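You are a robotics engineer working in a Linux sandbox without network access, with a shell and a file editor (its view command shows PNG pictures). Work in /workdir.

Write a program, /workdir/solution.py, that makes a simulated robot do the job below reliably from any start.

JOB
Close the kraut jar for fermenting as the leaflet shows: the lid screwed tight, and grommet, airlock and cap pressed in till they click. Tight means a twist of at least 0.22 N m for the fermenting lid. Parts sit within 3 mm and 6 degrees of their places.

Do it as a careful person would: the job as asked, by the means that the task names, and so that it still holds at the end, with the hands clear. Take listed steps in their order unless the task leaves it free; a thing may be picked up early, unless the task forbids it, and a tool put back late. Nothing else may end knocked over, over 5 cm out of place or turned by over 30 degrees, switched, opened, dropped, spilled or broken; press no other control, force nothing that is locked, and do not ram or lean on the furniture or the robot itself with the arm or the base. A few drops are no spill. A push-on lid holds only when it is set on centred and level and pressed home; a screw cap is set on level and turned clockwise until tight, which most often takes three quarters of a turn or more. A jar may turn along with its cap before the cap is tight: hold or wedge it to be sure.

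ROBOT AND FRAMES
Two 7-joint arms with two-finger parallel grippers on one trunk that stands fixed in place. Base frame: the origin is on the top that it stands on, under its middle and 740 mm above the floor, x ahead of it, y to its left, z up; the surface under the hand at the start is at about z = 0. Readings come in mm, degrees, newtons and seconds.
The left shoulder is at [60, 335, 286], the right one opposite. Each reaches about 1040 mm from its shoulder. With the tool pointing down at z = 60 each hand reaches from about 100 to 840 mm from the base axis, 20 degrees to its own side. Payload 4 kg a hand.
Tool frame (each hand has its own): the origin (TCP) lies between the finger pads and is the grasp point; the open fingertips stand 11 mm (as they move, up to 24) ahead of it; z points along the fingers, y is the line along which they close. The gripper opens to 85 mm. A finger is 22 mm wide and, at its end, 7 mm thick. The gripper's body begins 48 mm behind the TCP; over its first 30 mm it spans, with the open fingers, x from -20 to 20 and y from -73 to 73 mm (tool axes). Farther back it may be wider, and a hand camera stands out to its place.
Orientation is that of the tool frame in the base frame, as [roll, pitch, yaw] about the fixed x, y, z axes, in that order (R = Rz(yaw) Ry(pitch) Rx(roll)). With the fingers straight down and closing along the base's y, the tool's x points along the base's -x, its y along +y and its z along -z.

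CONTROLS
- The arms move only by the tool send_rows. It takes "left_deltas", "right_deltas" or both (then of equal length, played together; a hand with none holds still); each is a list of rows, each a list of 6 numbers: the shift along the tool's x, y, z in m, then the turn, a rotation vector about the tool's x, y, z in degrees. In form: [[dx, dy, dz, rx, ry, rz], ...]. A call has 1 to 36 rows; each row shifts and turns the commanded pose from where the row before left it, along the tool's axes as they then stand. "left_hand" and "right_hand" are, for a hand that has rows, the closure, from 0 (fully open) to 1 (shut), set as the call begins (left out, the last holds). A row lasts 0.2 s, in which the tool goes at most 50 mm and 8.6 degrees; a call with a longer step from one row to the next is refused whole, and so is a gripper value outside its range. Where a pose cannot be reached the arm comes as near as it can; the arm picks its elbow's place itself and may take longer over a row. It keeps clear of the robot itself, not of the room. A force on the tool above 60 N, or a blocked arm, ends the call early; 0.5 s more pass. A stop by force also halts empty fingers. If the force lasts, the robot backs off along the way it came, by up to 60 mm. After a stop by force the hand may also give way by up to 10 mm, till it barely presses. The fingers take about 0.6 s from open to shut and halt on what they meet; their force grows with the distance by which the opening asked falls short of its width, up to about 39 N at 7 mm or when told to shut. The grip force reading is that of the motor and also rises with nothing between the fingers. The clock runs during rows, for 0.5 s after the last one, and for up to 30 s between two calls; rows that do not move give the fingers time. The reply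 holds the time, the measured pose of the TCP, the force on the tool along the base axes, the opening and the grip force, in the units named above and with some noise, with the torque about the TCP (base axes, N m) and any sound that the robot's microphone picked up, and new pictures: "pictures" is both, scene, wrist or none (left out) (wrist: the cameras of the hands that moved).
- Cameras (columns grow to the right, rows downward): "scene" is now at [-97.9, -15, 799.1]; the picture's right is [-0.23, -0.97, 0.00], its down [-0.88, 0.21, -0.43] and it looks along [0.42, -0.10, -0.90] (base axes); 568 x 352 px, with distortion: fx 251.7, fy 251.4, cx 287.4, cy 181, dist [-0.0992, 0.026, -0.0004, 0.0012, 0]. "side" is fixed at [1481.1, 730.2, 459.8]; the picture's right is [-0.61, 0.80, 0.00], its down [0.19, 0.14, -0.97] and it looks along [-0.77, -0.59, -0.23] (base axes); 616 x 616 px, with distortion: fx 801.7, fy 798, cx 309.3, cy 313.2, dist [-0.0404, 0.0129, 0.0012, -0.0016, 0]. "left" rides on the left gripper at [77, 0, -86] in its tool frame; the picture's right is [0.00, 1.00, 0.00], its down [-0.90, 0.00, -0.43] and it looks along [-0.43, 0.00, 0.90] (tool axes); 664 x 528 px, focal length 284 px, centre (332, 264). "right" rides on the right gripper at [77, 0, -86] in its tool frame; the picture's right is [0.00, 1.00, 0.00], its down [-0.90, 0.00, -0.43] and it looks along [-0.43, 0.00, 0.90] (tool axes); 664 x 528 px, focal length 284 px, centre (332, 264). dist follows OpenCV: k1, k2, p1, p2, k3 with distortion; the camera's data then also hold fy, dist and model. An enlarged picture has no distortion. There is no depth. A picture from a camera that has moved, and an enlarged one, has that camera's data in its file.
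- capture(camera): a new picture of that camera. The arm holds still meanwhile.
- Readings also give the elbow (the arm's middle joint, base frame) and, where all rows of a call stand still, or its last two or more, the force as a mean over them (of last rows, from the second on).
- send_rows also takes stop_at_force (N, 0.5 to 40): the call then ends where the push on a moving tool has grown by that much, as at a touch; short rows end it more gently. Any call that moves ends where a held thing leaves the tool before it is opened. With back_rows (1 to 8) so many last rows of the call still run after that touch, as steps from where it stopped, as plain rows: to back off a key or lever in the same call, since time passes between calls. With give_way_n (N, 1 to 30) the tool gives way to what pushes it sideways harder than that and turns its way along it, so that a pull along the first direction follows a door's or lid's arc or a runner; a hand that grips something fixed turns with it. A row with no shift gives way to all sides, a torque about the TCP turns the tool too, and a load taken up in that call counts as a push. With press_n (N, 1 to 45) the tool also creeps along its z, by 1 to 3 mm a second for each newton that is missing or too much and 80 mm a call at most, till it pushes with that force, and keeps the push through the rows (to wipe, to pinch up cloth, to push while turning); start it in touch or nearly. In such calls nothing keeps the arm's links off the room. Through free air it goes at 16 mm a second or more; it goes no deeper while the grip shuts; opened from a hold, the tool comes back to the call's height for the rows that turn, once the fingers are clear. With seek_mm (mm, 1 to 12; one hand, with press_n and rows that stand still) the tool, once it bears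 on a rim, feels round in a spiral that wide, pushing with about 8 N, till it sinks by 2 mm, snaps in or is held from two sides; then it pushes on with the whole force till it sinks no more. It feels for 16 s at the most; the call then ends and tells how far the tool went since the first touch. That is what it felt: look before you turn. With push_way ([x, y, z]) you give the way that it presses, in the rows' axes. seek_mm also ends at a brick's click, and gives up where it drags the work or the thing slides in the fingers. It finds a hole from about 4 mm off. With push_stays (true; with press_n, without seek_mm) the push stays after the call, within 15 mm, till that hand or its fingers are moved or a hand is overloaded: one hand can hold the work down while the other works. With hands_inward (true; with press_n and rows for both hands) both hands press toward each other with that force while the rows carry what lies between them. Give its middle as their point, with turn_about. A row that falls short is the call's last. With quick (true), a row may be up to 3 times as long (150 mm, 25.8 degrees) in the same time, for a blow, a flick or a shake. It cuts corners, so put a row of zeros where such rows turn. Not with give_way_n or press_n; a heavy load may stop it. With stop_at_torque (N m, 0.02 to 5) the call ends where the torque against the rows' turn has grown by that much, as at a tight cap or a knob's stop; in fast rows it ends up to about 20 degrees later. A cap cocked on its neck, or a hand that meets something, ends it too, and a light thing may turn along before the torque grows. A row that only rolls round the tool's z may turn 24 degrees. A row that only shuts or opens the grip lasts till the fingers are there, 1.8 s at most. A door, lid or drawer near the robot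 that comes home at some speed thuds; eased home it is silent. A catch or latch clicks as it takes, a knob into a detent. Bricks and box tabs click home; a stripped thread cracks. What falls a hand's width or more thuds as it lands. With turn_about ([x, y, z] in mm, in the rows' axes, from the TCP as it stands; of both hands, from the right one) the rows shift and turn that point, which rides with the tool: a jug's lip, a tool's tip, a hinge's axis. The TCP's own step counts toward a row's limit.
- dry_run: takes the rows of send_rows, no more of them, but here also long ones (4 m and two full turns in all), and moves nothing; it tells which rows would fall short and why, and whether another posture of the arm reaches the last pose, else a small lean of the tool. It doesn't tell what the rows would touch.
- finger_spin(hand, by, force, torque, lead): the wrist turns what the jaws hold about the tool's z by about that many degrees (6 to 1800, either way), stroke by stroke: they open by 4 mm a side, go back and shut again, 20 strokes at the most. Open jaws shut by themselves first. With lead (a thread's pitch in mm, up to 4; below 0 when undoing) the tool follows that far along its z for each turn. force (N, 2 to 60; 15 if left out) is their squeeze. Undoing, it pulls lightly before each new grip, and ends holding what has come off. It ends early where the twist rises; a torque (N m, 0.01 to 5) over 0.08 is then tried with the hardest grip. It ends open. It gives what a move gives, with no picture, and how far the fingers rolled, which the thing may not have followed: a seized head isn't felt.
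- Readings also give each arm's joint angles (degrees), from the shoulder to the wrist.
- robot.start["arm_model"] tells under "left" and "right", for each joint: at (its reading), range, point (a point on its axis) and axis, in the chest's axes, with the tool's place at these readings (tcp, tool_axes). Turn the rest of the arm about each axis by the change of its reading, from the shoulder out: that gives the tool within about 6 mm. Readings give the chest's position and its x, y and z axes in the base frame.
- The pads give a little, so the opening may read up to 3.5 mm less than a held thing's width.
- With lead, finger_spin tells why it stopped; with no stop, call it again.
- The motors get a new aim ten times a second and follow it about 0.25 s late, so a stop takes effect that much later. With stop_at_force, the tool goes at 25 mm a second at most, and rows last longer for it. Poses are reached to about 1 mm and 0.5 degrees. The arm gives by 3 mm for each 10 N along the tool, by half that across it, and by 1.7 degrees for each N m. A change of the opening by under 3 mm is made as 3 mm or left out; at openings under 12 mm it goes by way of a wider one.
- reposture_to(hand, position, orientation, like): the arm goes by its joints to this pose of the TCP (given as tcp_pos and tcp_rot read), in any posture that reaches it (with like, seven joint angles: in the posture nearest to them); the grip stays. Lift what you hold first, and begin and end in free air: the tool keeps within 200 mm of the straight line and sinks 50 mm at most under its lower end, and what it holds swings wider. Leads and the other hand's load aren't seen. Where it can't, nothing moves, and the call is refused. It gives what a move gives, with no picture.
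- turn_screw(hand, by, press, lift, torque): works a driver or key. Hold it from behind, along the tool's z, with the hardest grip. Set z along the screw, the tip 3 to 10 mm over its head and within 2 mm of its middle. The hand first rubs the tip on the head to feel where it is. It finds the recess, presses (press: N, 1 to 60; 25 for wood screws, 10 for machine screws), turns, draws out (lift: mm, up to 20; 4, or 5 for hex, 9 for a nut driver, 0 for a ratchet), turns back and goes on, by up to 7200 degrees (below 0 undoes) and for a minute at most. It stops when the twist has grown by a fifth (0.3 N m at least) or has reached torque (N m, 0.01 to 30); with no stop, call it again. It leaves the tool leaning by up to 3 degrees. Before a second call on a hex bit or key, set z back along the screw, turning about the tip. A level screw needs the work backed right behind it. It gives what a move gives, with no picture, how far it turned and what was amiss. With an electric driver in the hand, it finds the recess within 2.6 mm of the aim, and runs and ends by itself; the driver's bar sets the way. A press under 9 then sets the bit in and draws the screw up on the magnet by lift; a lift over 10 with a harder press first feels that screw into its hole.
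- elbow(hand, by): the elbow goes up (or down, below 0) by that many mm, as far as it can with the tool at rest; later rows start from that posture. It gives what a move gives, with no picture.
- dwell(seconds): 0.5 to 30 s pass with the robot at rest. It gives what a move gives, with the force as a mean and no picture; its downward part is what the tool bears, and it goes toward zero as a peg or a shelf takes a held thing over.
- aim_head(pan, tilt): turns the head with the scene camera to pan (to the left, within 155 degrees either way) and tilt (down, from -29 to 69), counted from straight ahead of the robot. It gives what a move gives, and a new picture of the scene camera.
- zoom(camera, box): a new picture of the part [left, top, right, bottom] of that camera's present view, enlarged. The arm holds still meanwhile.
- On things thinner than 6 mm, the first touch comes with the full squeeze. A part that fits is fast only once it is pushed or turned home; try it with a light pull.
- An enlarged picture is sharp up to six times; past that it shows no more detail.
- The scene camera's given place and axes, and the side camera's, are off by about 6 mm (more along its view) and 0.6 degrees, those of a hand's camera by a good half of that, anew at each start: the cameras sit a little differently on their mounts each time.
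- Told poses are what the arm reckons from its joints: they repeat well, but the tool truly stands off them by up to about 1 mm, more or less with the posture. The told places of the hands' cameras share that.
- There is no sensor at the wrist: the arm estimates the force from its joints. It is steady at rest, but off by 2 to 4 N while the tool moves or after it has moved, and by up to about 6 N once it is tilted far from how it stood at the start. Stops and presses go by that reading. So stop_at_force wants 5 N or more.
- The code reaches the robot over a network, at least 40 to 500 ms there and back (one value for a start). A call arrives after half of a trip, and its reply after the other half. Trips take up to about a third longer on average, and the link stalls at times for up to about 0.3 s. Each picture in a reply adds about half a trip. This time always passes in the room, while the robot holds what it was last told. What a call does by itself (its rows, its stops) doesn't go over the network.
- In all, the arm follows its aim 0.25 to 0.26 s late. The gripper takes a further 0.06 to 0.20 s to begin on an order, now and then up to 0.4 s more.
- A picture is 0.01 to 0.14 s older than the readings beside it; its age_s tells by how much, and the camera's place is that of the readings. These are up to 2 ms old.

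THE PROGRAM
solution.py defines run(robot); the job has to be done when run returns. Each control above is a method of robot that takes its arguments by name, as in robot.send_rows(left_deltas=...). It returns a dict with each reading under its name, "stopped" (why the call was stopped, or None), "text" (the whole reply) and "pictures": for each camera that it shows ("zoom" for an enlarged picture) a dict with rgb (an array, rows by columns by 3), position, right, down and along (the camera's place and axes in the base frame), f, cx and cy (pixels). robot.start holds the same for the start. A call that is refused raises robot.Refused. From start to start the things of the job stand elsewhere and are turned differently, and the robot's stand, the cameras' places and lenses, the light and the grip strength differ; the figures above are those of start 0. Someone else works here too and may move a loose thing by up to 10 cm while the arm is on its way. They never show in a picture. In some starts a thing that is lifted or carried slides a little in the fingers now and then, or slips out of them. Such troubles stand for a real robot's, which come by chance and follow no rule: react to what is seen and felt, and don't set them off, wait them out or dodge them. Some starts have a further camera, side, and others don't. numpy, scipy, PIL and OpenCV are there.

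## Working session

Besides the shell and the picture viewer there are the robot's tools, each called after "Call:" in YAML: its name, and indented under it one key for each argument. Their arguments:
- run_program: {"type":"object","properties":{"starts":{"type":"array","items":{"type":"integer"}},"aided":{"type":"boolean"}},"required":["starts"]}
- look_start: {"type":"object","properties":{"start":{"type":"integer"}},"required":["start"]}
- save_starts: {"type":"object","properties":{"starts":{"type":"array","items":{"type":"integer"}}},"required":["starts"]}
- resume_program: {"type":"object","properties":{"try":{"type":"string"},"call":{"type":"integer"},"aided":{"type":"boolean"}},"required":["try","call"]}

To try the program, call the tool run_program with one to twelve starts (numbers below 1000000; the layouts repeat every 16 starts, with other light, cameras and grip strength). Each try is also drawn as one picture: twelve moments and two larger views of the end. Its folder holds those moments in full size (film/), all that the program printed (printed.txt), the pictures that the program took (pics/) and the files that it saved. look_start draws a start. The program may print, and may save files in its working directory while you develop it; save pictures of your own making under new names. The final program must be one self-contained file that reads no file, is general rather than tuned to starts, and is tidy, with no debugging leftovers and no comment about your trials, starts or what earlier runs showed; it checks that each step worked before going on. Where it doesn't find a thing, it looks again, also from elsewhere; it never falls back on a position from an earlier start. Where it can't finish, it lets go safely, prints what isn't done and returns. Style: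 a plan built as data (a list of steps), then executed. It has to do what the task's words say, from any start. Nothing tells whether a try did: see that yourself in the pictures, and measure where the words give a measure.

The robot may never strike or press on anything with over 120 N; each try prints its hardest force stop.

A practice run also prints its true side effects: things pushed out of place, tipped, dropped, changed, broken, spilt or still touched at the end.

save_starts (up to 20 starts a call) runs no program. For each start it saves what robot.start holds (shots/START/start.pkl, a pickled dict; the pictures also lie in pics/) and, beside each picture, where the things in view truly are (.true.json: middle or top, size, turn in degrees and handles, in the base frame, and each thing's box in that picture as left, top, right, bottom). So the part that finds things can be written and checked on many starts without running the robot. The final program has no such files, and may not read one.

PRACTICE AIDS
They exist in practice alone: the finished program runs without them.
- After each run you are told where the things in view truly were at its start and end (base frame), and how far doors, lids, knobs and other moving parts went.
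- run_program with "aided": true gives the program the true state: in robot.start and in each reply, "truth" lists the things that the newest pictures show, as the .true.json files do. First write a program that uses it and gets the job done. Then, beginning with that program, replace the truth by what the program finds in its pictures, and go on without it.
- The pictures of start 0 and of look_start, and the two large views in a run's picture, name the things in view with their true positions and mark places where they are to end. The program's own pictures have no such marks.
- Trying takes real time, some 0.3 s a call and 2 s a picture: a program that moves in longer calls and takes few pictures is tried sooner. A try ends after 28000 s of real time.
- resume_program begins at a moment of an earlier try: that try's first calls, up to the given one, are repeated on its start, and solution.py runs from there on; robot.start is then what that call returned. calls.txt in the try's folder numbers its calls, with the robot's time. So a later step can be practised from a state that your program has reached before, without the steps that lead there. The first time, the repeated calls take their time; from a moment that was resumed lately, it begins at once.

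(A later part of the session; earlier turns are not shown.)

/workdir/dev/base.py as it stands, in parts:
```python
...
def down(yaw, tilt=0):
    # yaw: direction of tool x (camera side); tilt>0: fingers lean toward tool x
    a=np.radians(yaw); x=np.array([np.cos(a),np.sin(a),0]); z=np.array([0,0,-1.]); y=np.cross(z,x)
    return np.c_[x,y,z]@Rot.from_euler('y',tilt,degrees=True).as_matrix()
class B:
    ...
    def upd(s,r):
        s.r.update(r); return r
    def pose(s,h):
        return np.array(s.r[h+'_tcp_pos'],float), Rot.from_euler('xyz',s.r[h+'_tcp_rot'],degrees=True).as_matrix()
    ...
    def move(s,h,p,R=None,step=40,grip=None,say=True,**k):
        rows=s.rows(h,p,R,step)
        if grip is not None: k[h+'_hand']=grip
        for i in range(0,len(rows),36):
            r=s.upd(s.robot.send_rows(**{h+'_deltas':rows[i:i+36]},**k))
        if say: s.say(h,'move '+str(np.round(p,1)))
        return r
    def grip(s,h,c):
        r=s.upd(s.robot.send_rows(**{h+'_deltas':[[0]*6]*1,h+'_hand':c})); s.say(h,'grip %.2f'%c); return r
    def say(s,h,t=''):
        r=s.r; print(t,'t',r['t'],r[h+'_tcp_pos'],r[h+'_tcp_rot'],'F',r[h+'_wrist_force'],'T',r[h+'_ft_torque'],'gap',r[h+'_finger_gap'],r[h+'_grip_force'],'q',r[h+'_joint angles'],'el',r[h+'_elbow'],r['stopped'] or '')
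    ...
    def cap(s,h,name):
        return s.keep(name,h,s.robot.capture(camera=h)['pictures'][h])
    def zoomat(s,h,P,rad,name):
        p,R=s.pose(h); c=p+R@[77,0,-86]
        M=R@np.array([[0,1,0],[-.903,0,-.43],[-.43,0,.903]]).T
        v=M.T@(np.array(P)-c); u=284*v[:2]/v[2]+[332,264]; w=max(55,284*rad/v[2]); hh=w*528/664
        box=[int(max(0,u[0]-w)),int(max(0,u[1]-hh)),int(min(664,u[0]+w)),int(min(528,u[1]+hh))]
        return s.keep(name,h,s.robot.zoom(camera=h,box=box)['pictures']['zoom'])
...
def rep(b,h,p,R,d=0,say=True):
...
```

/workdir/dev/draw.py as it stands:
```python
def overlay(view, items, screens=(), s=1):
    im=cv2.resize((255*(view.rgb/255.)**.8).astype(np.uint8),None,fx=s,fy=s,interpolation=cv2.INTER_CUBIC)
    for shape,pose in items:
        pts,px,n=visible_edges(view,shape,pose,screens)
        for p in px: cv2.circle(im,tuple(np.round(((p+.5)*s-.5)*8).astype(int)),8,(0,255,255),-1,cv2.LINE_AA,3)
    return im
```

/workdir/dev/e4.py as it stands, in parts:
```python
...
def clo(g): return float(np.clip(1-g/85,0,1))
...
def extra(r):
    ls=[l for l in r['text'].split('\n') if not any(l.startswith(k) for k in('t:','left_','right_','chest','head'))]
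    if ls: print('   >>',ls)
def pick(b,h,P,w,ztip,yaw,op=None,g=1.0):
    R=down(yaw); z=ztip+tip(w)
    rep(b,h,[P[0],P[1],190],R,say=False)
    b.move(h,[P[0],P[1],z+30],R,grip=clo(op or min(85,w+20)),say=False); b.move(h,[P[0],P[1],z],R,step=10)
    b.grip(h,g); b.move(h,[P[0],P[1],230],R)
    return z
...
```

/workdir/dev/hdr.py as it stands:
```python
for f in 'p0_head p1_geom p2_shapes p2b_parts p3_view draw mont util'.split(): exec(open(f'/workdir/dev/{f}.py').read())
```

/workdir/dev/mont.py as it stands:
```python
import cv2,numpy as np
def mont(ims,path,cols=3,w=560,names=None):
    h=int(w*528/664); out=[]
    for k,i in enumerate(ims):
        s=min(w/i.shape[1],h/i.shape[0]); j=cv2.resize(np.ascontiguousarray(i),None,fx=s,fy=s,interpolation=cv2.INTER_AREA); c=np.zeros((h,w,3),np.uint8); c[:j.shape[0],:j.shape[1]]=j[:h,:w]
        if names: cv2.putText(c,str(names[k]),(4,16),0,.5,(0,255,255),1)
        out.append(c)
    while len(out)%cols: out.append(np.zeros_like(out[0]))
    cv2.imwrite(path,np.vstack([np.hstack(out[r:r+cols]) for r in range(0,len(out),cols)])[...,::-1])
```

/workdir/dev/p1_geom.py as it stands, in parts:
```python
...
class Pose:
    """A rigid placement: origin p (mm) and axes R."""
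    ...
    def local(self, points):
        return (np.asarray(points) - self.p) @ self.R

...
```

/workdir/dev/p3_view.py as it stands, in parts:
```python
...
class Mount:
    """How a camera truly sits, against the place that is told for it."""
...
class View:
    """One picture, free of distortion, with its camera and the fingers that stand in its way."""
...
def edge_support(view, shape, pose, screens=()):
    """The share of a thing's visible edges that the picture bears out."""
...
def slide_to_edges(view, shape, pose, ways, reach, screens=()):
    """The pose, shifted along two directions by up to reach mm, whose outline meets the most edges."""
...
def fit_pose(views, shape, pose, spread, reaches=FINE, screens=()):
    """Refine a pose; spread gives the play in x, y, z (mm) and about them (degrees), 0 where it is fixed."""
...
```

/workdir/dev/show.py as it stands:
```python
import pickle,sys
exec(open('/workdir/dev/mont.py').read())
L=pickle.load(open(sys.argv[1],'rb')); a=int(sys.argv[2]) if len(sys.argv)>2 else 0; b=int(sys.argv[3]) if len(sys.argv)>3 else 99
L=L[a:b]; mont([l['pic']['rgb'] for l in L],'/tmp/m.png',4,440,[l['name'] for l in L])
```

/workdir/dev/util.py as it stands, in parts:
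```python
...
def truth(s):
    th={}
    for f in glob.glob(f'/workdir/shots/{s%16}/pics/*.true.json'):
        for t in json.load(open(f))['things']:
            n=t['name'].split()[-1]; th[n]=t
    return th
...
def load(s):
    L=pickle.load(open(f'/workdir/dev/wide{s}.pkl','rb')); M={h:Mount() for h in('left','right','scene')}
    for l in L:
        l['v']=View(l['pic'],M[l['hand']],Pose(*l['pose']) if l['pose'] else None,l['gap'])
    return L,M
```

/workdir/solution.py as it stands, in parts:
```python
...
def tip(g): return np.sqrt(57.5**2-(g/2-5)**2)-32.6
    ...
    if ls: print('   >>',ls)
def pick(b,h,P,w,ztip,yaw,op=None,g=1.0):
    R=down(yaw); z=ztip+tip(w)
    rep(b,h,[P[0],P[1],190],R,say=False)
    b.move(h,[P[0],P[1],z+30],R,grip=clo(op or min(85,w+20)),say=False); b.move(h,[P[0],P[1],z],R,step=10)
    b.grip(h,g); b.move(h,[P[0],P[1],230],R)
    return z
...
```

View /tmp/m.png

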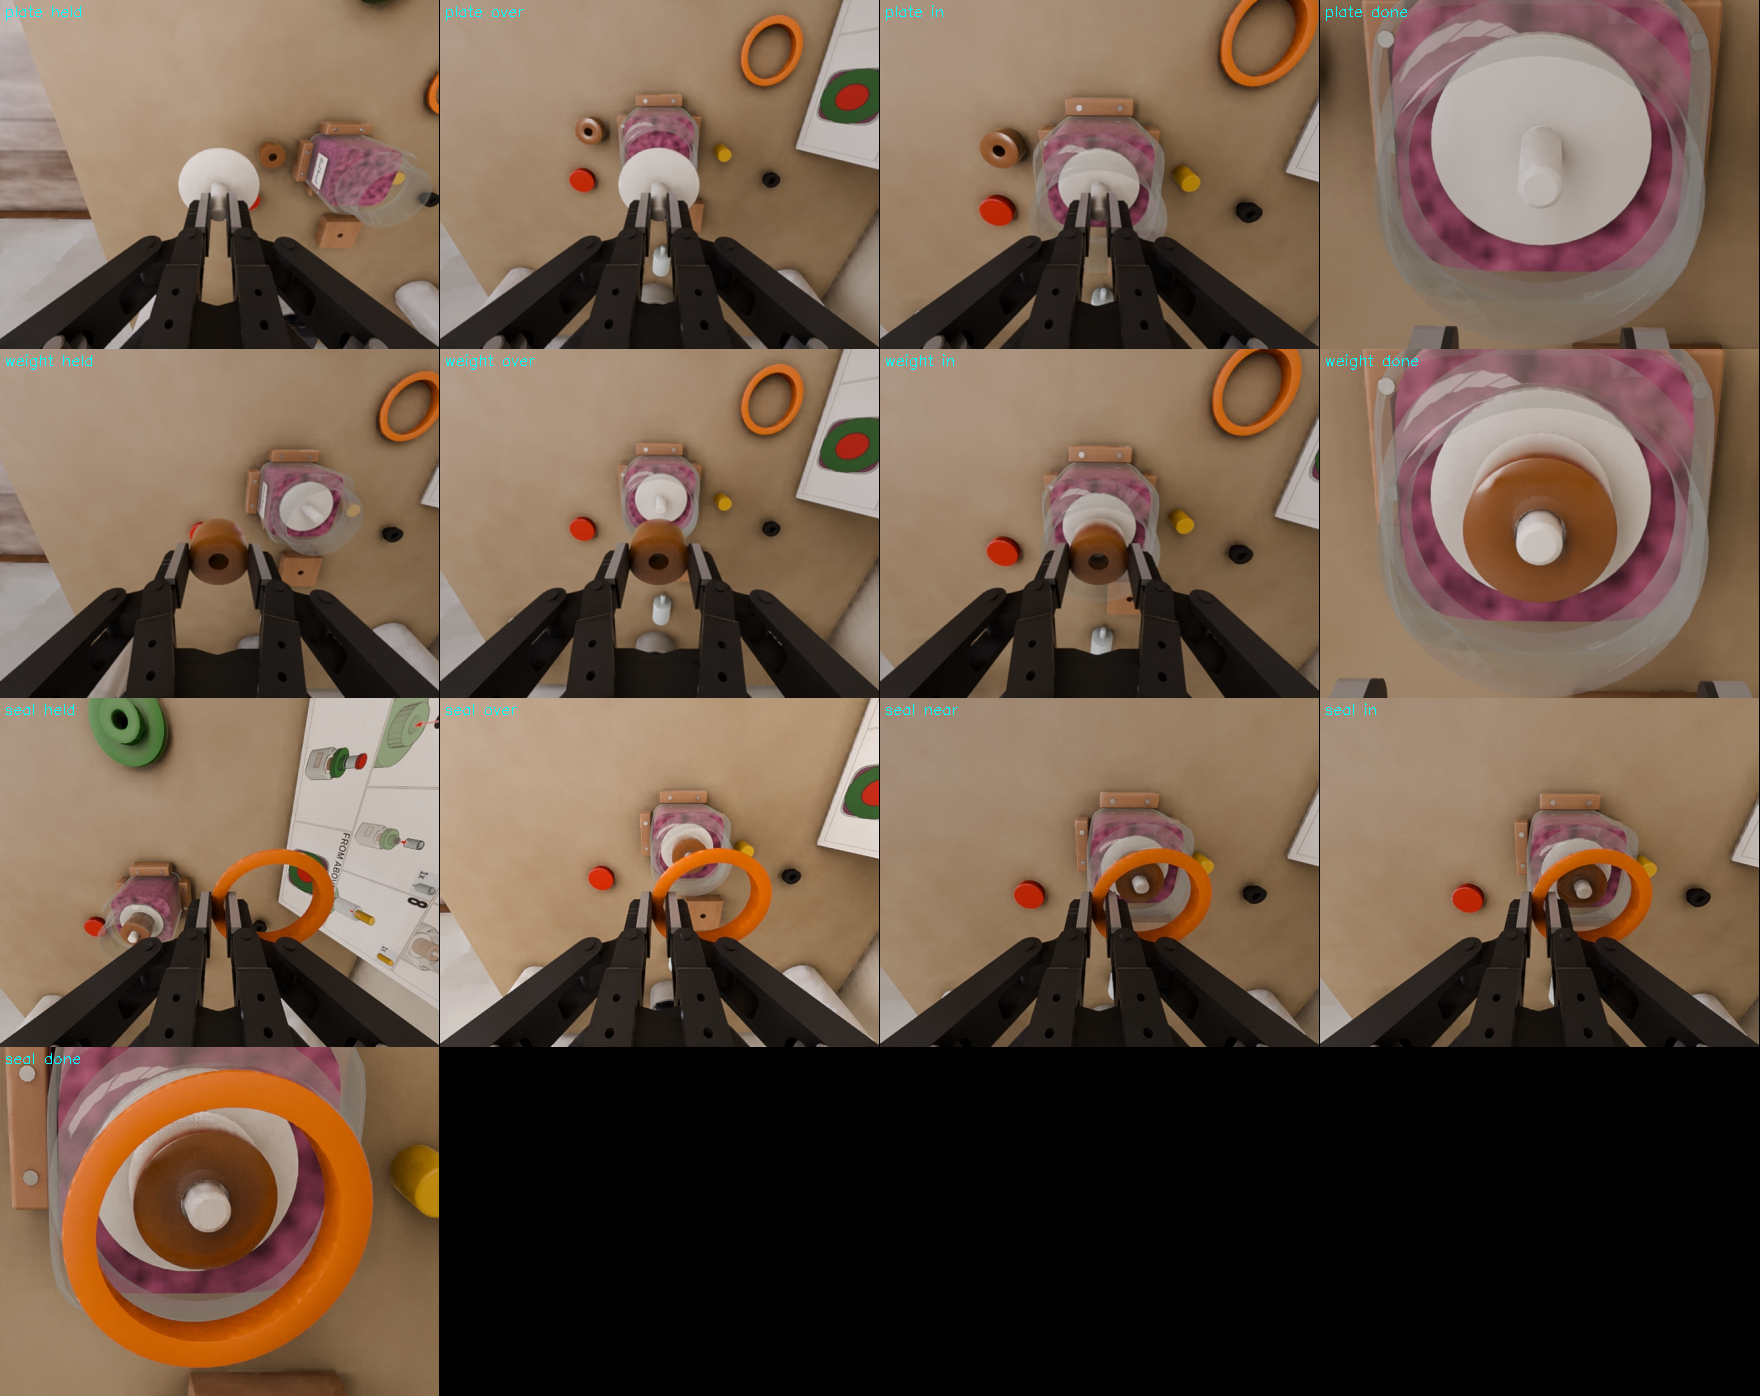

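```bash
cd /workdir/dev; tail -14 ../runs/007_start7/calls.txt | cut -c1-150; cat > /tmp/a.py <<'E'
exec(open('/workdir/dev/hdr.py').read())
L=pickle.load(open('/workdir/runs/007_start7/log.pkl','rb')); M=Mount(); out=[]
for l in L[8:]:
    v=View(l['pic'],M,Pose(*l['pose']),l['gap']); sh=SHAPES['seal']
    p=Pose([438,-10,130]) if 'done' in l['name'] else Pose(l['pose'][0]+[0,-36.75,-28.9])
    p=slide_to_edges(v,sh,p,LEVEL,6); p=fit_pose([v],sh,p,[3,3,5,8,8,0],(3,2,1.5,1,.6,.4,.4))
    print(l['name'],p.p,p.z,edge_support(v,sh,p),v.tool.local(p.p))
    o=overlay(v,[(sh,p)],s=1 if 'done' in l['name'] else 2.5)
    out.append(o if 'done' in l['name'] else o[450:1000,700:1350])
mont(out[-2:],'/tmp/m.png',2,660)
E
python3 /tmp/a.py
```

```text
33 60.1 s send_rows
34 61.5 s send_rows
35 62.6 s send_rows
36 64.5 s send_rows
37 64.6 s capture
38 66.5 s reposture_to
39 66.5 s capture
40 67.7 s send_rows
41 67.8 s capture
42 69.9 s send_rows
43 69.9 s capture
44 71.1 s send_rows
45 72.3 s send_rows
46 72.3 s zoom
seal held [ 556.86 -164.07  199.73] [ 0.01 -0.01  1.  ] 0.8001872301101685 [ 1.13 34.83 29.89]
seal over [438.88  -7.64 199.1 ] [ 0.01 -0.04  1.  ] 0.8605446815490723 [ 0.94 34.44 31.3 ]
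seal near [438.96  -8.17 139.78] [ 0.   -0.03  1.  ] 0.8712055683135986 [ 1.18 34.42 30.58]
seal in [439.04  -7.91 132.6 ] [-0.01 -0.02  1.  ] 0.8427460789680481 [ 1.21 34.66 30.89]
seal done [440.16  -6.62 130.67] [-0.03 -0.12  0.99] 0.9180359244346619 [  2.41  33.38 130.3 ]
```

View /tmp/m.png

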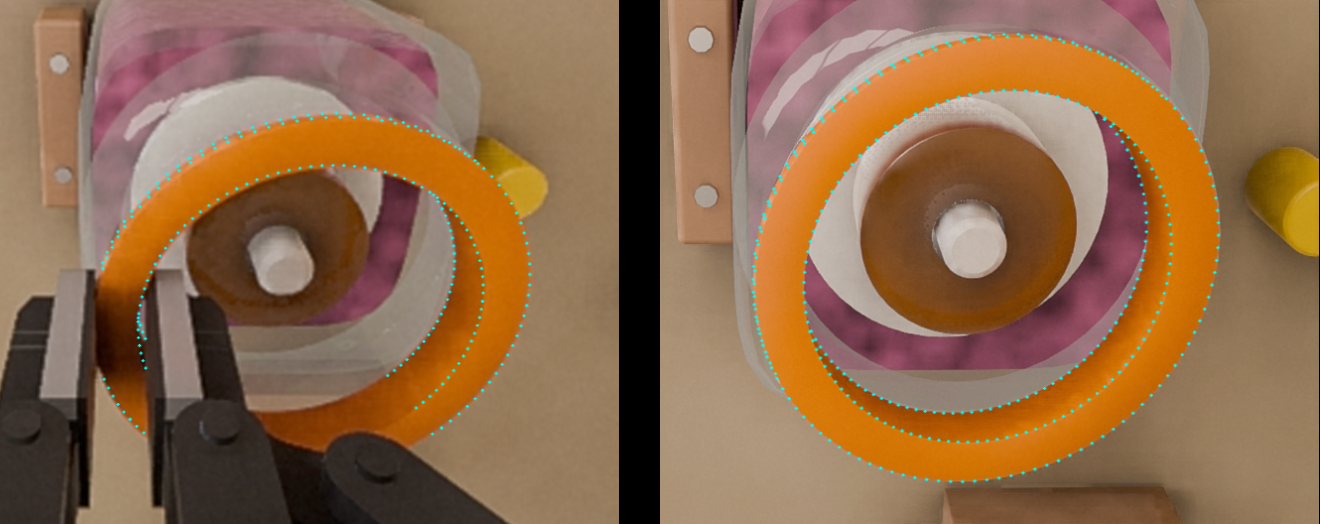

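```bash
cd /workdir/dev; sed -n '1,/^def run/p' e4.py | head -n -1 | sed "s/'chest','head'/'chest','head','left joints','right joints'/" > e4h.py; cat > e5.py <<'E'
def run(robot):
    b=B(robot); h='right'; R=down(0); J=np.array([438,-10.7,0]); z=28.9
    Q=J+[0,35.6,0]
    rep(b,h,[Q[0],Q[1],230],R)
    b.move(h,[Q[0],Q[1],z+142],R,step=20)
    extra(b.move(h,[Q[0],Q[1],z+122],R,step=2,stop_at_force=6)); b.cap(h,'seal in')
    extra(b.grip(h,clo(24))); extra(b.move(h,[Q[0],Q[1],260],R)); b.zoomat(h,[J[0],J[1],130],60,'seal done')
    z=pick(b,h,[698,-13],46,23,0); b.cap(h,'lid held')
    rep(b,h,[J[0],J[1],250],R); b.cap(h,'lid over')
    b.move(h,[J[0],J[1],z+145],R,step=20)
    extra(b.move(h,[J[0],J[1],z+110],R,step=2,stop_at_force=6)); b.cap(h,'lid on')
    for i in range(4):
        r=b.upd(robot.send_rows(right_deltas=[[0,0,0,0,0,6]]*7,press_n=6,stop_at_torque=0.3)); b.say(h,'turn'); extra(r)
        if r['stopped']: break
    b.cap(h,'lid turned')
E
cat base.py e4h.py e5.py > ../solution.py
```

```text
(no output)
```

Call:
resume_program:
  try: "007_start7"
  call: 36
  aided: true

```text
start 7: the program crashed; ended at 72 s after 7 calls; force stops 0; side effects: none; picture: runs/008_start7/film.png
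truly, at the start (base frame, mm): stemmed press plate middle [478.0, 188.0, 20.0], turned 165.0 degrees; stoneware weight middle [448.0, 100.0, 13.0], turned 160.0 degrees; lip seal middle [556.0, -165.0, 6.0], turned -84.0 degrees; airlock bell middle [412.0, -116.0, 16.0], turned -3.0 degrees; fermenting lid middle [698.0, -13.0, 19.0], turned 40.0 degrees; rubber grommet middle [360.0, -213.0, 10.0], turned 0.0 degrees; airlock cup middle [163.0, -17.0, 19.0], turned -70.0 degrees; airlock cap middle [353.0, 133.0, 7.0], turned -91.0 degrees; fermenting jar leaflet middle [627.0, -342.0, 133.0], turned -180.0 degrees; square kraut jar middle [438.0, -10.0, 68.0], turned 180.0 degrees; airlock block middle [278.0, -60.0, 12.0], turned 180.0 degrees
truly, at the end (base frame, mm): stemmed press plate middle [436.0, -10.0, 105.0], turned 166.0 degrees; stoneware weight middle [436.0, -10.0, 102.0], turned 164.0 degrees; lip seal middle [438.0, -11.0, 138.0], turned -82.0 degrees; airlock bell middle [412.0, -116.0, 16.0], turned -3.0 degrees; fermenting lid middle [698.0, -13.0, 19.0], turned 40.0 degrees; rubber grommet middle [360.0, -213.0, 10.0], turned 0.0 degrees; airlock cup middle [163.0, -17.0, 19.0], turned -70.0 degrees; airlock cap middle [353.0, 133.0, 7.0], turned -91.0 degrees; square kraut jar middle [438.0, -11.0, 68.0], turned -180.0 degrees; airlock block middle [278.0, -60.0, 12.0], turned 180.0 degrees; fermenting jar leaflet middle [627.0, -342.0, 133.0], turned -180.0 degrees
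rep [438.  25. 230.] like [ 43.  32.   0.  77.   0.  71. -43.] dt 1.9 t 66.4 [437.5, 25.3, 230.7] [180.0, -0.1, -0.2] F [0.0, 0.1, -0.1] T [-0.01, 0.02, -0.03] gap 10.8 43.9 q [43.0, 31.7, -0.3, 77.5, 0.2, 70.6, -43.5] el [226.2, -183.0, 644.2] 
move [438.   24.9 170.9] t 67.5 [437.9, 24.7, 169.9] [-180.0, 0.0, 0.4] F [-1.5, -0.6, -2.0] T [0.2, -0.2, -0.04] gap 10.8 44.3 q [42.7, 35.2, -0.5, 83.4, 0.4, 61.4, -42.9] el [241.9, -169.9, 630.2] 
move [438.   24.9 150.9] t 69.4 [437.7, 25.3, 162.3] [179.8, -0.1, 0.3] F [-0.9, 0.2, -0.5] T [0.02, -0.27, -0.03] gap 10.8 43.7 q [43.0, 35.7, -0.4, 83.9, 0.5, 60.4, -43.3] el [243.1, -166.0, 627.1] stopped in row 7 (right hand): the force on the tool changed by as much as was asked; the commanded pose now lies on the row's line, as far along as the tool got
   >> ["stopped in row 7 (right hand): the force on the tool changed by as much as was asked; the commanded pose now lies on the row's line, as far along as the tool got"]
grip 0.72 t 70.7 [437.8, 24.5, 162.4] [179.8, -0.1, 0.3] F [-0.6, 0.3, -1.0] T [-0.04, -0.2, -0.03] gap 24.5 0.0 q [42.9, 35.7, -0.4, 84.1, 0.5, 60.3, -43.2] el [243.0, -167.0, 627.9] 
move [438.   24.9 260. ] t 72.0 [438.8, 24.6, 260.1] [-180.0, 0.2, -0.2] F [-1.7, 0.8, -1.1] T [-0.19, -0.11, -0.18] gap 24.5 0.1 q [42.7, 30.8, -0.4, 73.6, 0.1, 75.8, -43.3] el [222.0, -188.0, 646.9] 
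Traceback (most recent call last):
  File "solution.py", line 95, in run
    z=pick(b,h,[698,-13],46,23,0); b.cap(h,'lid held')
  File "solution.py", line 84, in pick
    rep(b,h,[P[0],P[1],190],R,say=False)
    ~~~^^^^^^^^^^^^^^^^^^^^^^^^^^^^^^^^^
  File "solution.py", line 72, in rep
    r=b.upd(b.robot.reposture_to(hand=h,position=[float(x) for x in p],orientation=[float(x) for x in Rot.from_matrix(R).as_euler('xyz',degrees=True)],like=[float(x) for x in q]))
                                                                                                                                                                               ^
TypeError: 'NoneType' object is not iterable
```

```bash
cd /workdir/dev; tail -4 ../runs/008_start7/calls.txt; sed -i 's/def pick(b,h,P,w,ztip,yaw,op=None,g=1.0):/def pick(b,h,P,w,ztip,yaw,op=None,g=1.0,hov=190):/; s/\[P\[0\],P\[1\],190\]/[P[0],P[1],hov]/; s/b.move(h,\[P\[0\],P\[1\],230\],R)/b.move(h,[P[0],P[1],hov],R)/' e4h.py; cat > e5.py <<'E'
def run(robot):
    b=B(robot); h='right'; R=down(0); J=np.array([438,-10.7,0])
    b.move(h,J+[0,0,150+tip(67)],R,grip=clo(67))
    extra(b.move(h,J+[0,0,130+tip(67)],R,step=2,stop_at_force=6)); print('tip z',b.pose(h)[0][2]-tip(67))
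    for f in (10,20,30,40):
        r=b.upd(robot.send_rows(right_deltas=[[0]*6]*6,press_n=f)); b.say(h,'press %d'%f); extra(r); print('tip z',b.pose(h)[0][2]-tip(67), r['right_mean force'] if 'right_mean force' in r else '')
    print(r.keys())
    b.move(h,J+[0,0,260],R); b.zoomat(h,[J[0],J[1],130],60,'seal done')
    z=pick(b,h,[698,-13],46,23,0,hov=100); b.cap(h,'lid held')
    b.move(h,[620,-50,200],R)
    rep(b,h,[J[0],J[1],250],R); b.cap(h,'lid over')
    b.move(h,[J[0],J[1],z+145],R,step=20)
    extra(b.move(h,[J[0],J[1],z+110],R,step=2,stop_at_force=6)); b.cap(h,'lid on'); print('lid z',b.pose(h)[0][2]-z)
    for i in range(4):
        r=b.upd(robot.send_rows(right_deltas=[[0,0,0,0,0,6]]*7,press_n=6,stop_at_torque=0.3)); b.say(h,'turn'); extra(r)
        if r['stopped']: break
    b.cap(h,'lid turned')
E
cat base.py e4h.py e5.py > ../solution.py
```

```text
40 69.5 s capture
41 70.7 s send_rows
42 72.0 s send_rows
43 72.1 s zoom
```

Call:
resume_program:
  try: "008_start7"
  call: 43
  aided: true

```text
start 7: the program ran to its end; ended at 108 s after 25 calls; force stops 0; side effects: kraut lid is still touched; picture: runs/009_start7/film.png
truly, at the start (base frame, mm): stemmed press plate middle [478.0, 188.0, 20.0], turned 165.0 degrees; stoneware weight middle [448.0, 100.0, 13.0], turned 160.0 degrees; lip seal middle [556.0, -165.0, 6.0], turned -84.0 degrees; airlock bell middle [412.0, -116.0, 16.0], turned -3.0 degrees; fermenting lid middle [698.0, -13.0, 19.0], turned 40.0 degrees; rubber grommet middle [360.0, -213.0, 10.0], turned 0.0 degrees; airlock cup middle [163.0, -17.0, 19.0], turned -70.0 degrees; airlock cap middle [353.0, 133.0, 7.0], turned -91.0 degrees; fermenting jar leaflet middle [627.0, -342.0, 133.0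], turned -180.0 degrees; square kraut jar middle [438.0, -10.0, 68.0], turned 180.0 degrees; airlock block middle [278.0, -60.0, 12.0], turned 180.0 degrees
truly, at the end (base frame, mm): stemmed press plate middle [437.0, -9.0, 105.0], turned 165.0 degrees; stoneware weight middle [437.0, -9.0, 102.0], turned 163.0 degrees; lip seal middle [439.0, -10.0, 132.0], turned -84.0 degrees; airlock bell middle [412.0, -116.0, 16.0], turned -3.0 degrees; fermenting lid middle [438.0, -10.0, 145.0], turned -130.0 degrees; rubber grommet middle [360.0, -213.0, 10.0], turned 0.0 degrees; airlock cup middle [163.0, -17.0, 19.0], turned -70.0 degrees; airlock cap middle [353.0, 133.0, 7.0], turned -91.0 degrees; square kraut jar middle [438.0, -10.0, 68.0], turned 179.0 degrees; airlock block middle [278.0, -60.0, 12.0], turned 180.0 degrees; fermenting jar leaflet middle [627.0, -342.0, 133.0], turned -180.0 degrees
13.0, 45.6] [-179.9, 0.1, -0.1] F [-0.3, 1.4, 0.5] T [-0.19, -0.11, 0.02] gap 65.2 0.0 q [26.5, 73.1, 1.0, 26.7, -1.1, 80.3, -26.1] el [423.1, -155.1, 408.0] 
grip 1.00 t 91.4 [698.4, -12.5, 45.7] [179.7, -0.1, 0.2] F [-2.2, -0.4, -1.9] T [0.02, -0.33, -0.08] gap 46.1 43.6 q [26.7, 73.3, 1.2, 26.2, -0.9, 80.6, -26.0] el [422.1, -154.1, 406.9] 
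move [698 -13 100] t 92.4 [697.0, -13.5, 99.5] [-180.0, 0.2, 0.2] F [-1.0, 2.0, -2.7] T [-0.27, -0.16, -0.07] gap 46.1 43.3 q [26.4, 71.1, 1.1, 21.2, -1.1, 87.8, -25.8] el [419.1, -157.8, 421.9] 
move [620 -50 200] t 94.0 [619.6, -49.4, 199.8] [-179.8, -0.1, -0.3] F [-1.0, 1.0, -1.0] T [-0.18, -0.15, -0.21] gap 46.1 43.1 q [26.6, 48.6, 0.4, 51.5, -0.5, 79.8, -26.5] el [344.0, -194.1, 564.0] 
rep [438. -11. 250.] like [ 40.  28.   0.  80.   0.  72. -40.] dt 2.0 t 96.0 [437.1, -11.0, 250.2] [179.8, 0.0, 0.2] F [-0.8, 0.0, -0.9] T [0.04, -0.09, 0.03] gap 46.1 43.5 q [39.6, 27.8, -1.0, 80.4, 0.6, 71.9, -40.4] el [215.0, -208.8, 657.9] 
move [438.  -10.7 190. ] t 97.5 [438.8, -10.3, 189.9] [-179.7, 0.2, -0.3] F [0.3, 1.2, -1.8] T [-0.25, 0.07, -0.01] gap 46.1 43.9 q [39.1, 31.1, -1.0, 86.7, 0.2, 62.1, -40.5] el [231.9, -197.0, 646.0] 
move [438.  -10.7 155. ] t 99.1 [438.5, -10.2, 184.2] [-179.5, 0.1, -0.3] F [-1.6, -1.2, -1.1] T [0.04, -0.3, -0.07] gap 46.1 43.3 q [39.0, 31.4, -1.1, 87.4, 0.1, 61.0, -40.4] el [233.9, -196.0, 645.0] stopped in row 6 (right hand): the force on the tool changed by as much as was asked; the commanded pose now lies on the row's line, as far along as the tool got
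   >> ["stopped in row 6 (right hand): the force on the tool changed by as much as was asked; the commanded pose now lies on the row's line, as far along as the tool got"]
lid z 139.19001922725113
turn t 101.4 [438.2, -10.5, 183.8] [-179.6, -0.1, -42.1] F [-4.9, -3.2, 7.4] T [0.11, -0.18, -0.1] gap 46.1 43.4 q [46.2, 31.2, 9.6, 88.1, -5.7, 60.8, -77.3] el [215.1, -176.1, 644.9] 
turn t 103.3 [438.5, -10.7, 183.3] [-179.7, 0.0, -83.9] F [-5.1, -2.4, 6.1] T [0.12, -0.33, -0.12] gap 46.1 43.5 q [52.9, 32.0, 20.2, 88.2, -11.9, 61.7, -113.8] el [200.1, -153.9, 642.0] 
turn t 105.7 [437.8, -10.4, 182.7] [-179.6, -0.2, -125.8] F [-5.3, -1.2, 5.2] T [-0.34, -0.22, -0.09] gap 46.1 43.7 q [59.7, 33.5, 31.1, 88.3, -18.1, 63.4, -150.4] el [184.0, -129.9, 634.7] 
turn t 107.7 [437.6, -9.7, 182.0] [-179.8, 0.0, -167.8] F [-5.0, -2.3, 4.8] T [0.08, -0.23, -0.05] gap 46.1 43.7 q [74.1, 41.6, 59.3, 88.7, -36.9, 71.2, -176.7] el [145.9, -60.0, 596.9]
```

```bash
cd /workdir/dev; head -22 ../runs/009_start7/printed.txt | cut -c1-330; tail -9 ../runs/009_start7/calls.txt;  python3 show.py ../runs/009_start7/log.pkl
```

```text
move [438.  -10.7 167.3] t 73.3 [438.0, -11.1, 167.7] [179.9, 0.1, -0.1] F [-2.3, 2.0, -1.0] T [-0.19, -0.39, 0.04] gap 67.1 0.2 q [39.8, 32.6, -0.4, 88.7, 0.3, 58.9, -40.3] el [238.0, -188.9, 639.9] 
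move [438.  -10.7 147.3] t 75.0 [437.4, -11.0, 161.9] [179.8, 0.1, -0.1] F [-1.6, 0.8, 1.5] T [-0.03, -0.27, 0.03] gap 67.1 0.0 q [39.8, 33.0, -0.4, 89.1, 0.3, 58.1, -40.3] el [239.0, -187.0, 639.2] stopped in row 5 (right hand): the force on the tool changed by as much as was asked; the commanded pose now lies on the row's line
   >> ["stopped in row 5 (right hand): the force on the tool changed by as much as was asked; the commanded pose now lies on the row's line, as far along as the tool got"]
tip z 144.56003604326492
press 10 t 76.8 [437.6, -9.9, 157.6] [-180.0, -0.2, -0.1] F [-3.6, 0.2, 6.3] T [-0.01, -0.18, -0.05] gap 68.0 3.1 q [40.0, 33.2, -0.3, 89.7, 0.4, 57.0, -40.5] el [240.1, -185.9, 638.0] 
tip z 140.2600360432649 [-3.43, -0.87, 5.84]
press 20 t 79.0 [437.3, -9.6, 154.2] [179.7, -0.3, 0.0] F [-7.1, 0.8, 20.3] T [-0.43, -0.12, -0.15] gap 68.0 7.5 q [40.3, 33.5, -0.2, 89.9, 0.6, 56.5, -40.8] el [241.0, -184.0, 636.9] 
tip z 136.8600360432649 [-6.48, 0.35, 17.99]
press 30 t 80.8 [437.4, -9.5, 153.7] [179.8, -0.2, 0.0] F [-8.0, -2.5, 28.9] T [-0.51, 0.11, -0.14] gap 69.1 12.1 q [40.2, 33.6, -0.3, 89.8, 0.5, 56.6, -40.7] el [241.0, -184.0, 635.9] 
tip z 136.3600360432649 [-8.68, -1.39, 28.22]
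press 40 t 82.5 [437.5, -8.6, 153.4] [179.3, -0.2, 0.0] F [-12.7, -3.9, 39.6] T [-0.7, -0.03, -0.13] gap 70.0 18.9 q [40.6, 33.9, -0.1, 89.4, 0.7, 57.1, -41.1] el [241.9, -180.9, 634.9] 
tip z 136.06003604326492 [-11.78, -3.59, 38.46]
dict_keys(['stopped', 'text', 't', 'left_tcp_pos', 'left_tcp_rot', 'left_wrist_force', 'left_mean force', 'left_ft_torque', 'left_finger_gap', 'left_grip_force', 'left_joint angles', 'left_elbow', 'right_tcp_pos', 'right_tcp_rot', 'right_wrist_force', 'right_mean force', 'right_ft_torque', 'right_finger_gap', 'right_grip_force',
move [438.  -10.7 260. ] t 83.4 [438.4, -12.1, 174.5] [-179.8, 0.2, 0.0] F [-2.0, 1.4, -1.7] T [-0.09, -0.3, -0.02] gap 65.2 0.1 q [39.4, 32.0, -0.5, 88.3, 0.0, 59.7, -39.8] el [236.1, -193.0, 643.2] stopped in row 2 (right hand): the held thing left the tool; the commanded pose is now the measured one
move [698. -13.  45.] t 89.8 [698.1, -13.0, 45.6] [-179.9, 0.1, -0.1] F [-0.3, 1.4, 0.5] T [-0.19, -0.11, 0.02] gap 65.2 0.0 q [26.5, 73.1, 1.0, 26.7, -1.1, 80.3, -26.1] el [423.1, -155.1, 408.0] 
grip 1.00 t 91.4 [698.4, -12.5, 45.7] [179.7, -0.1, 0.2] F [-2.2, -0.4, -1.9] T [0.02, -0.33, -0.08] gap 46.1 43.6 q [26.7, 73.3, 1.2, 26.2, -0.9, 80.6, -26.0] el [422.1, -154.1, 406.9] 
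move [698 -13 100] t 92.4 [697.0, -13.5, 99.5] [-180.0, 0.2, 0.2] F [-1.0, 2.0, -2.7] T [-0.27, -0.16, -0.07] gap 46.1 43.3 q [26.4, 71.1, 1.1, 21.2, -1.1, 87.8, -25.8] el [419.1, -157.8, 421.9] 
move [620 -50 200] t 94.0 [619.6, -49.4, 199.8] [-179.8, -0.1, -0.3] F [-1.0, 1.0, -1.0] T [-0.18, -0.15, -0.21] gap 46.1 43.1 q [26.6, 48.6, 0.4, 51.5, -0.5, 79.8, -26.5] el [344.0, -194.1, 564.0] 
rep [438. -11. 250.] like [ 40.  28.   0.  80.   0.  72. -40.] dt 2.0 t 96.0 [437.1, -11.0, 250.2] [179.8, 0.0, 0.2] F [-0.8, 0.0, -0.9] T [0.04, -0.09, 0.03] gap 46.1 43.5 q [39.6, 27.8, -1.0, 80.4, 0.6, 71.9, -40.4] el [215.0, -208.8, 657.9] 
move [438.  -10.7 190. ] t 97.5 [438.8, -10.3, 189.9] [-179.7, 0.2, -0.3] F [0.3, 1.2, -1.8] T [-0.25, 0.07, -0.01] gap 46.1 43.9 q [39.1, 31.1, -1.0, 86.7, 0.2, 62.1, -40.5] el [231.9, -197.0, 646.0] 
move [438.  -10.7 155. ] t 99.1 [438.5, -10.2, 184.2] [-179.5, 0.1, -0.3] F [-1.6, -1.2, -1.1] T [0.04, -0.3, -0.07] gap 46.1 43.3 q [39.0, 31.4, -1.1, 87.4, 0.1, 61.0, -40.4] el [233.9, -196.0, 645.0] stopped in row 6 (right hand): the force on the tool changed by as much as was asked; the commanded pose now lies on the row's l
   >> ["stopped in row 6 (right hand): the force on the tool changed by as much as was asked; the commanded pose now lies on the row's line, as far along as the tool got"]
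60 96.1 s capture
61 97.5 s send_rows
62 99.1 s send_rows
63 99.2 s capture
64 101.4 s send_rows
65 103.3 s send_rows
66 105.7 s send_rows
67 107.7 s send_rows
68 107.7 s capture
```

View /tmp/m.png

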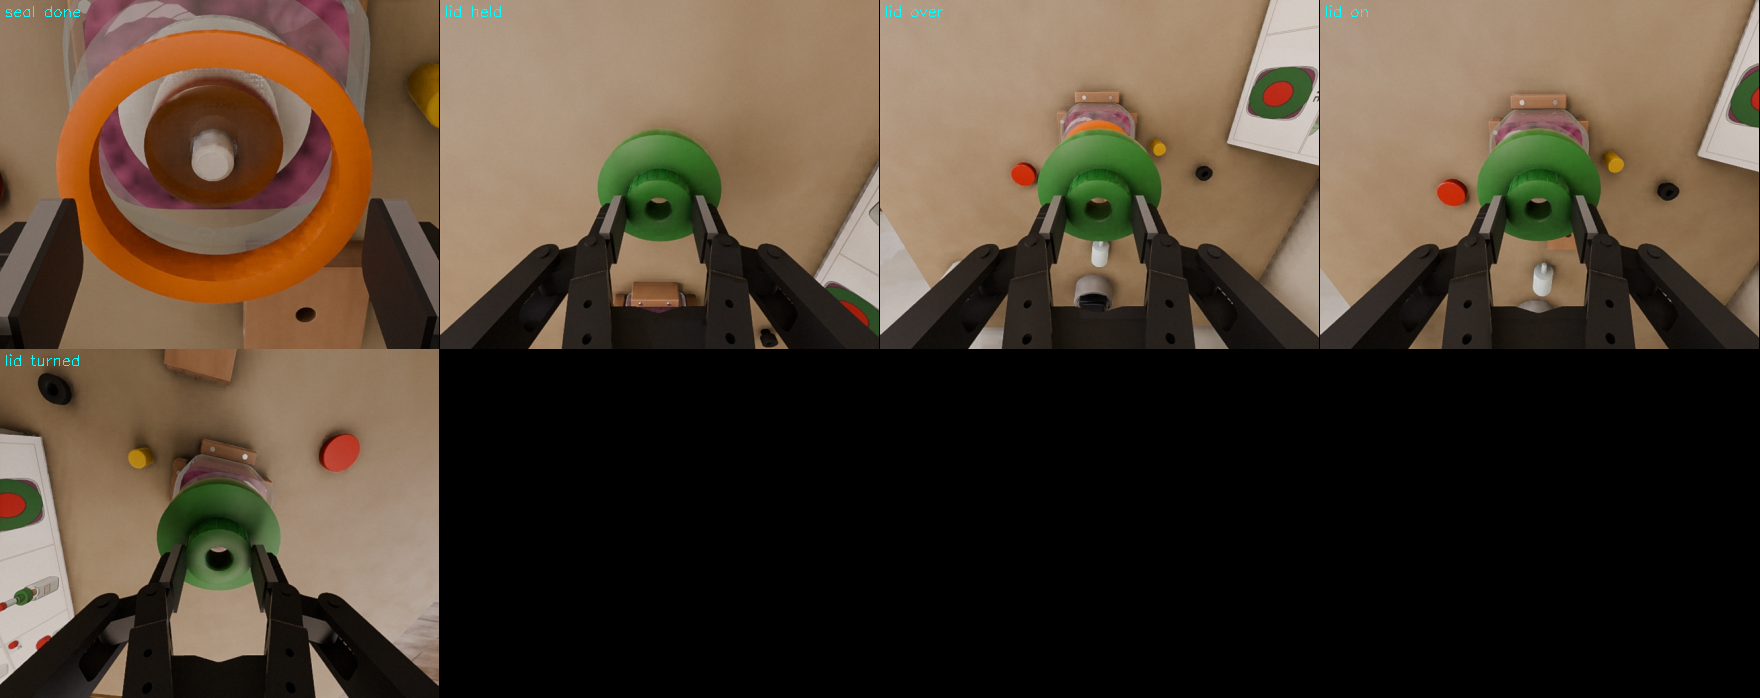

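```bash
cd /workdir/dev; cat > /tmp/a.py <<'E'
exec(open('/workdir/dev/hdr.py').read())
L=pickle.load(open('/workdir/runs/009_start7/log.pkl','rb')); M=Mount(); out=[]
for l in L[1:]:
    v=View(l['pic'],M,Pose(*l['pose']),l['gap']); sh=SHAPES['lid']
    p=Pose(l['pose'][0]+[0,0,-45.7])
    p=slide_to_edges(v,sh,p,(LEVEL[0],UP),12); p=fit_pose([v],sh,p,[3,3,5,8,8,0],(3,2,1.5,1,.6,.4,.4))
    print(l['name'],p.p,p.z,edge_support(v,sh,p),v.tool.local(p.p))
    o=overlay(v,[(sh,p)],s=2.5)
    out.append(o[400:950,500:1150])
mont(out[-2:]+[cv2.imread(sorted(glob.glob('/workdir/runs/009_start7/film/*'))[-1])[...,::-1]],'/tmp/m.png',3,560)
print(truth(7)['lid'], sorted(glob.glob('/workdir/runs/009_start7/film/*')))
E
python3 /tmp/a.py
```

```text
lid held [697.83 -13.28  42.92] [-0.    0.02  1.  ] 0.8238835334777832 [ 1.03 -0.22 56.57]
lid over [437.82 -10.92 193.44] [-0.01  0.02  1.  ] 0.853009819984436 [ 0.72 -0.27 56.75]
lid on [439.23  -9.27 127.46] [-0.01 -0.01  1.  ] 0.8484370708465576 [ 0.83 -0.44 56.74]
lid turned [437.81 -10.41 125.54] [0.01 0.01 1.  ] 0.8267390727996826 [-0.06 -0.54 56.46]
{'name': 'fermenting lid', 'centre': [698.0, -13.0, 19.0], 'size': [95.0, 95.0, 38.0], 'yaw': 40.0, 'tilt': 0, 'foot_top_z': [0.0, 38.0], 'box': [197, 314, 242, 353]} ['/workdir/runs/009_start7/film/00_63s.png', '/workdir/runs/009_start7/film/01_69s.png', '/workdir/runs/009_start7/film/02_69s.png', '/workdir/runs/009_start7/film/03_75s.png', '/workdir/runs/009_start7/film/04_81s.png', '/workdir/runs/009_start7/film/05_87s.png', '/workdir/runs/009_start7/film/06_87s.png', '/workdir/runs/009_start7/film/07_92s.png', '/workdir/runs/009_start7/film/08_97s.png', '/workdir/runs/009_start7/film/09_103s.png', '/workdir/runs/009_start7/film/10_103s.png', '/workdir/runs/009_start7/film/11_108s.png']
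```

View /tmp/m.png

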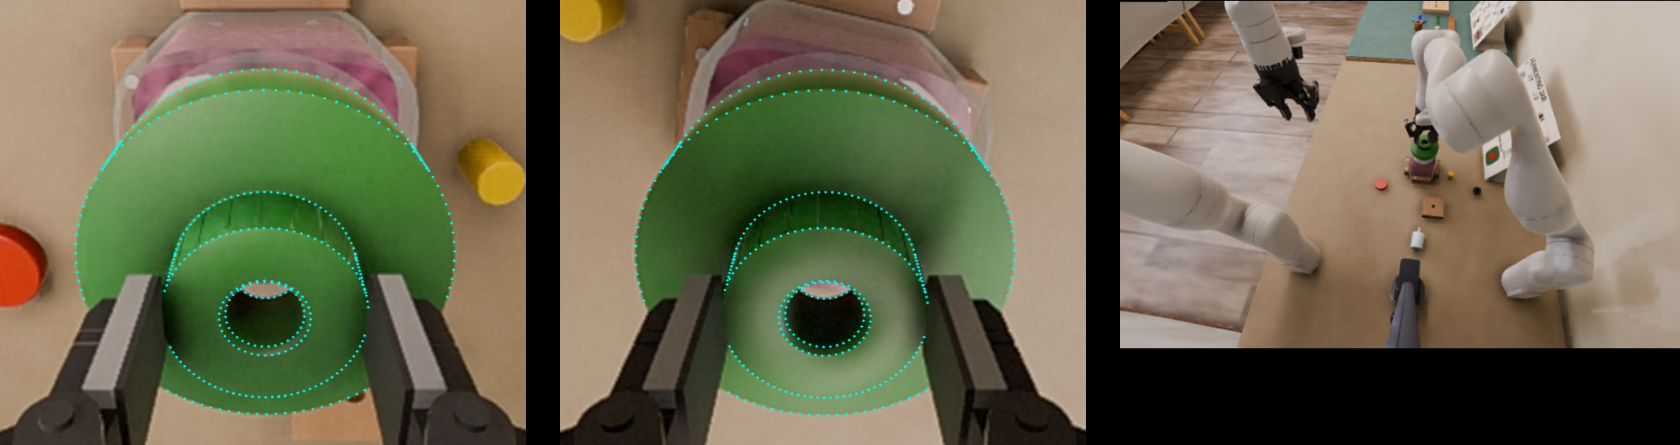

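```bash
cd /workdir/dev; cat > e5.py <<'E'
def run(robot):
    b=B(robot); h='right'; R=down(0); J=np.array([438,-10.3,0])
    r=b.upd(robot.send_rows(right_deltas=[[0,0,0,0,0,6]]*7,press_n=6,stop_at_torque=0.3)); b.say(h,'turn')
    b.grip(h,clo(60)); p,R=b.pose(h); b.move(h,[p[0],p[1],127+24+22],R)
    for i in range(4):
        r=b.upd(robot.finger_spin(hand=h,by=540,force=30,torque=0.35,lead=4)); b.say(h,'spin'); extra(r)
        print([k for k in r if not k.startswith(('left_','right_'))])
        if r['stopped'] or 'twist' in r['text']: break
    b.cap(h,'spun')
    b.grip(h,1)
    for i in range(8):
        r=b.upd(robot.send_rows(right_deltas=[[0,0,0,0,0,1.5]]*1+[[0]*6]*3)); b.say(h,'turn'); extra(r)
        if abs(r['right_ft_torque'][2])>.45: break
    b.grip(h,clo(70)); p,R=b.pose(h); b.move(h,[p[0],p[1],260],R); b.cap(h,'lid done')
E
cat base.py e4h.py e5.py > ../solution.py
```

```text
(no output)
```

Call:
resume_program:
  try: "009_start7"
  call: 63
  aided: true

```text
start 7: the program ran to its end; ended at 168 s after 12 calls; force stops 0; side effects: none; picture: runs/010_start7/film.png
truly, at the start (base frame, mm): stemmed press plate middle [478.0, 188.0, 20.0], turned 165.0 degrees; stoneware weight middle [448.0, 100.0, 13.0], turned 160.0 degrees; lip seal middle [556.0, -165.0, 6.0], turned -84.0 degrees; airlock bell middle [412.0, -116.0, 16.0], turned -3.0 degrees; fermenting lid middle [698.0, -13.0, 19.0], turned 40.0 degrees; rubber grommet middle [360.0, -213.0, 10.0], turned 0.0 degrees; airlock cup middle [163.0, -17.0, 19.0], turned -70.0 degrees; airlock cap middle [353.0, 133.0, 7.0], turned -91.0 degrees; fermenting jar leaflet middle [627.0, -342.0, 133.0], turned -180.0 degrees; square kraut jar middle [438.0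, -10.0, 68.0], turned 180.0 degrees; airlock block middle [278.0, -60.0, 12.0], turned 180.0 degrees
truly, at the end (base frame, mm): stemmed press plate middle [437.0, -10.0, 105.0], turned 164.0 degrees; stoneware weight middle [437.0, -10.0, 102.0], turned 162.0 degrees; lip seal middle [439.0, -10.0, 132.0], turned -85.0 degrees; airlock bell middle [412.0, -116.0, 16.0], turned -3.0 degrees; fermenting lid middle [438.0, -10.0, 141.0], turned -150.0 degrees; rubber grommet middle [360.0, -213.0, 10.0], turned 0.0 degrees; airlock cup middle [163.0, -17.0, 19.0], turned -70.0 degrees; airlock cap middle [353.0, 133.0, 7.0], turned -91.0 degrees; square kraut jar middle [438.0, -10.0, 68.0], turned 178.0 degrees; airlock block middle [278.0, -60.0, 12.0], turned 180.0 degrees; fermenting jar leaflet middle [627.0, -342.0, 133.0], turned -180.0 degrees
turn t 102.6 [438.4, -10.0, 173.2] [179.9, -0.1, -41.8] F [-2.1, -1.5, 5.1] T [0.03, 0.0, -0.03] gap 46.1 43.6 q [46.3, 32.3, 9.7, 88.3, -5.9, 60.0, -76.9] el [220.2, -171.0, 641.2] 
grip 0.29 t 103.9 [438.2, -9.9, 173.1] [179.9, -0.1, -41.8] F [-0.3, -0.1, -2.2] T [0.11, -0.08, -0.06] gap 59.9 0.1 q [46.3, 32.3, 9.7, 88.3, -5.9, 60.0, -76.9] el [220.2, -171.0, 641.2] 
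move [438.2  -9.9 173. ] t 104.7 [438.7, -9.8, 169.8] [179.9, -0.1, -41.8] F [-0.6, 1.9, -1.6] T [-0.22, -0.2, 0.01] gap 59.9 0.1 q [46.3, 32.6, 9.7, 88.6, -5.9, 59.5, -76.9] el [221.0, -170.1, 640.1] 
spin t 160.0 [437.3, -9.9, 165.1] [179.7, -0.2, 44.3] F [-0.2, 0.7, -2.9] T [-0.09, -0.1, -0.1] gap 68.8 0.0 q [35.3, 33.0, -8.0, 89.1, 5.5, 58.1, -0.6] el [249.0, -203.0, 639.0] the twist at the wrist rose to the torque asked for
   >> ['fingers rolled: 507.0', 'strokes: 6', 'stopped: the twist at the wrist rose to the torque asked for']
['stopped', 'text', 't', 'chest position', 'chest axes', 'head pan, tilt', 'fingers rolled', 'strokes', 'truth', 'pictures']
grip 1.00 t 161.8 [437.4, -9.9, 165.1] [179.6, -0.2, 44.3] F [-0.1, 0.8, -2.7] T [-0.1, -0.04, -0.11] gap 45.5 43.2 q [35.3, 33.0, -8.0, 89.0, 5.5, 58.1, -0.6] el [249.0, -202.0, 638.9] 
turn t 163.1 [437.4, -9.9, 165.1] [179.6, -0.2, 43.0] F [0.1, 1.4, -1.2] T [-0.24, -0.11, 0.06] gap 45.5 43.1 q [35.5, 32.9, -7.7, 89.1, 5.3, 58.1, -1.7] el [249.0, -202.0, 638.9] 
turn t 164.5 [437.2, -9.9, 165.1] [179.6, -0.2, 42.3] F [-0.5, 1.6, -1.2] T [-0.37, -0.29, 0.06] gap 45.5 44.1 q [35.7, 32.9, -7.5, 89.1, 5.2, 58.1, -2.4] el [248.2, -200.9, 638.9] 
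turn t 165.8 [437.2, -9.9, 165.1] [179.6, -0.1, 41.6] F [-0.3, 1.5, -0.1] T [-0.24, -0.05, 0.89] gap 45.5 42.8 q [35.8, 33.0, -7.3, 89.0, 5.1, 58.2, -3.0] el [248.2, -200.9, 638.9] 
grip 0.18 t 167.0 [437.2, -9.8, 165.1] [179.6, -0.1, 40.0] F [-1.4, 0.3, -1.3] T [-0.05, -0.23, -0.05] gap 70.7 0.1 q [36.0, 32.9, -6.9, 89.0, 4.8, 58.2, -4.3] el [248.1, -199.9, 639.0] 
move [437.2  -9.8 260. ] t 168.2 [437.3, -10.0, 260.7] [179.7, -0.3, 40.0] F [-2.1, 0.9, -2.6] T [0.01, -0.19, -0.04] gap 70.7 0.0 q [35.7, 27.6, -7.5, 79.3, 4.0, 73.2, -3.5] el [221.1, -221.1, 659.0]
```

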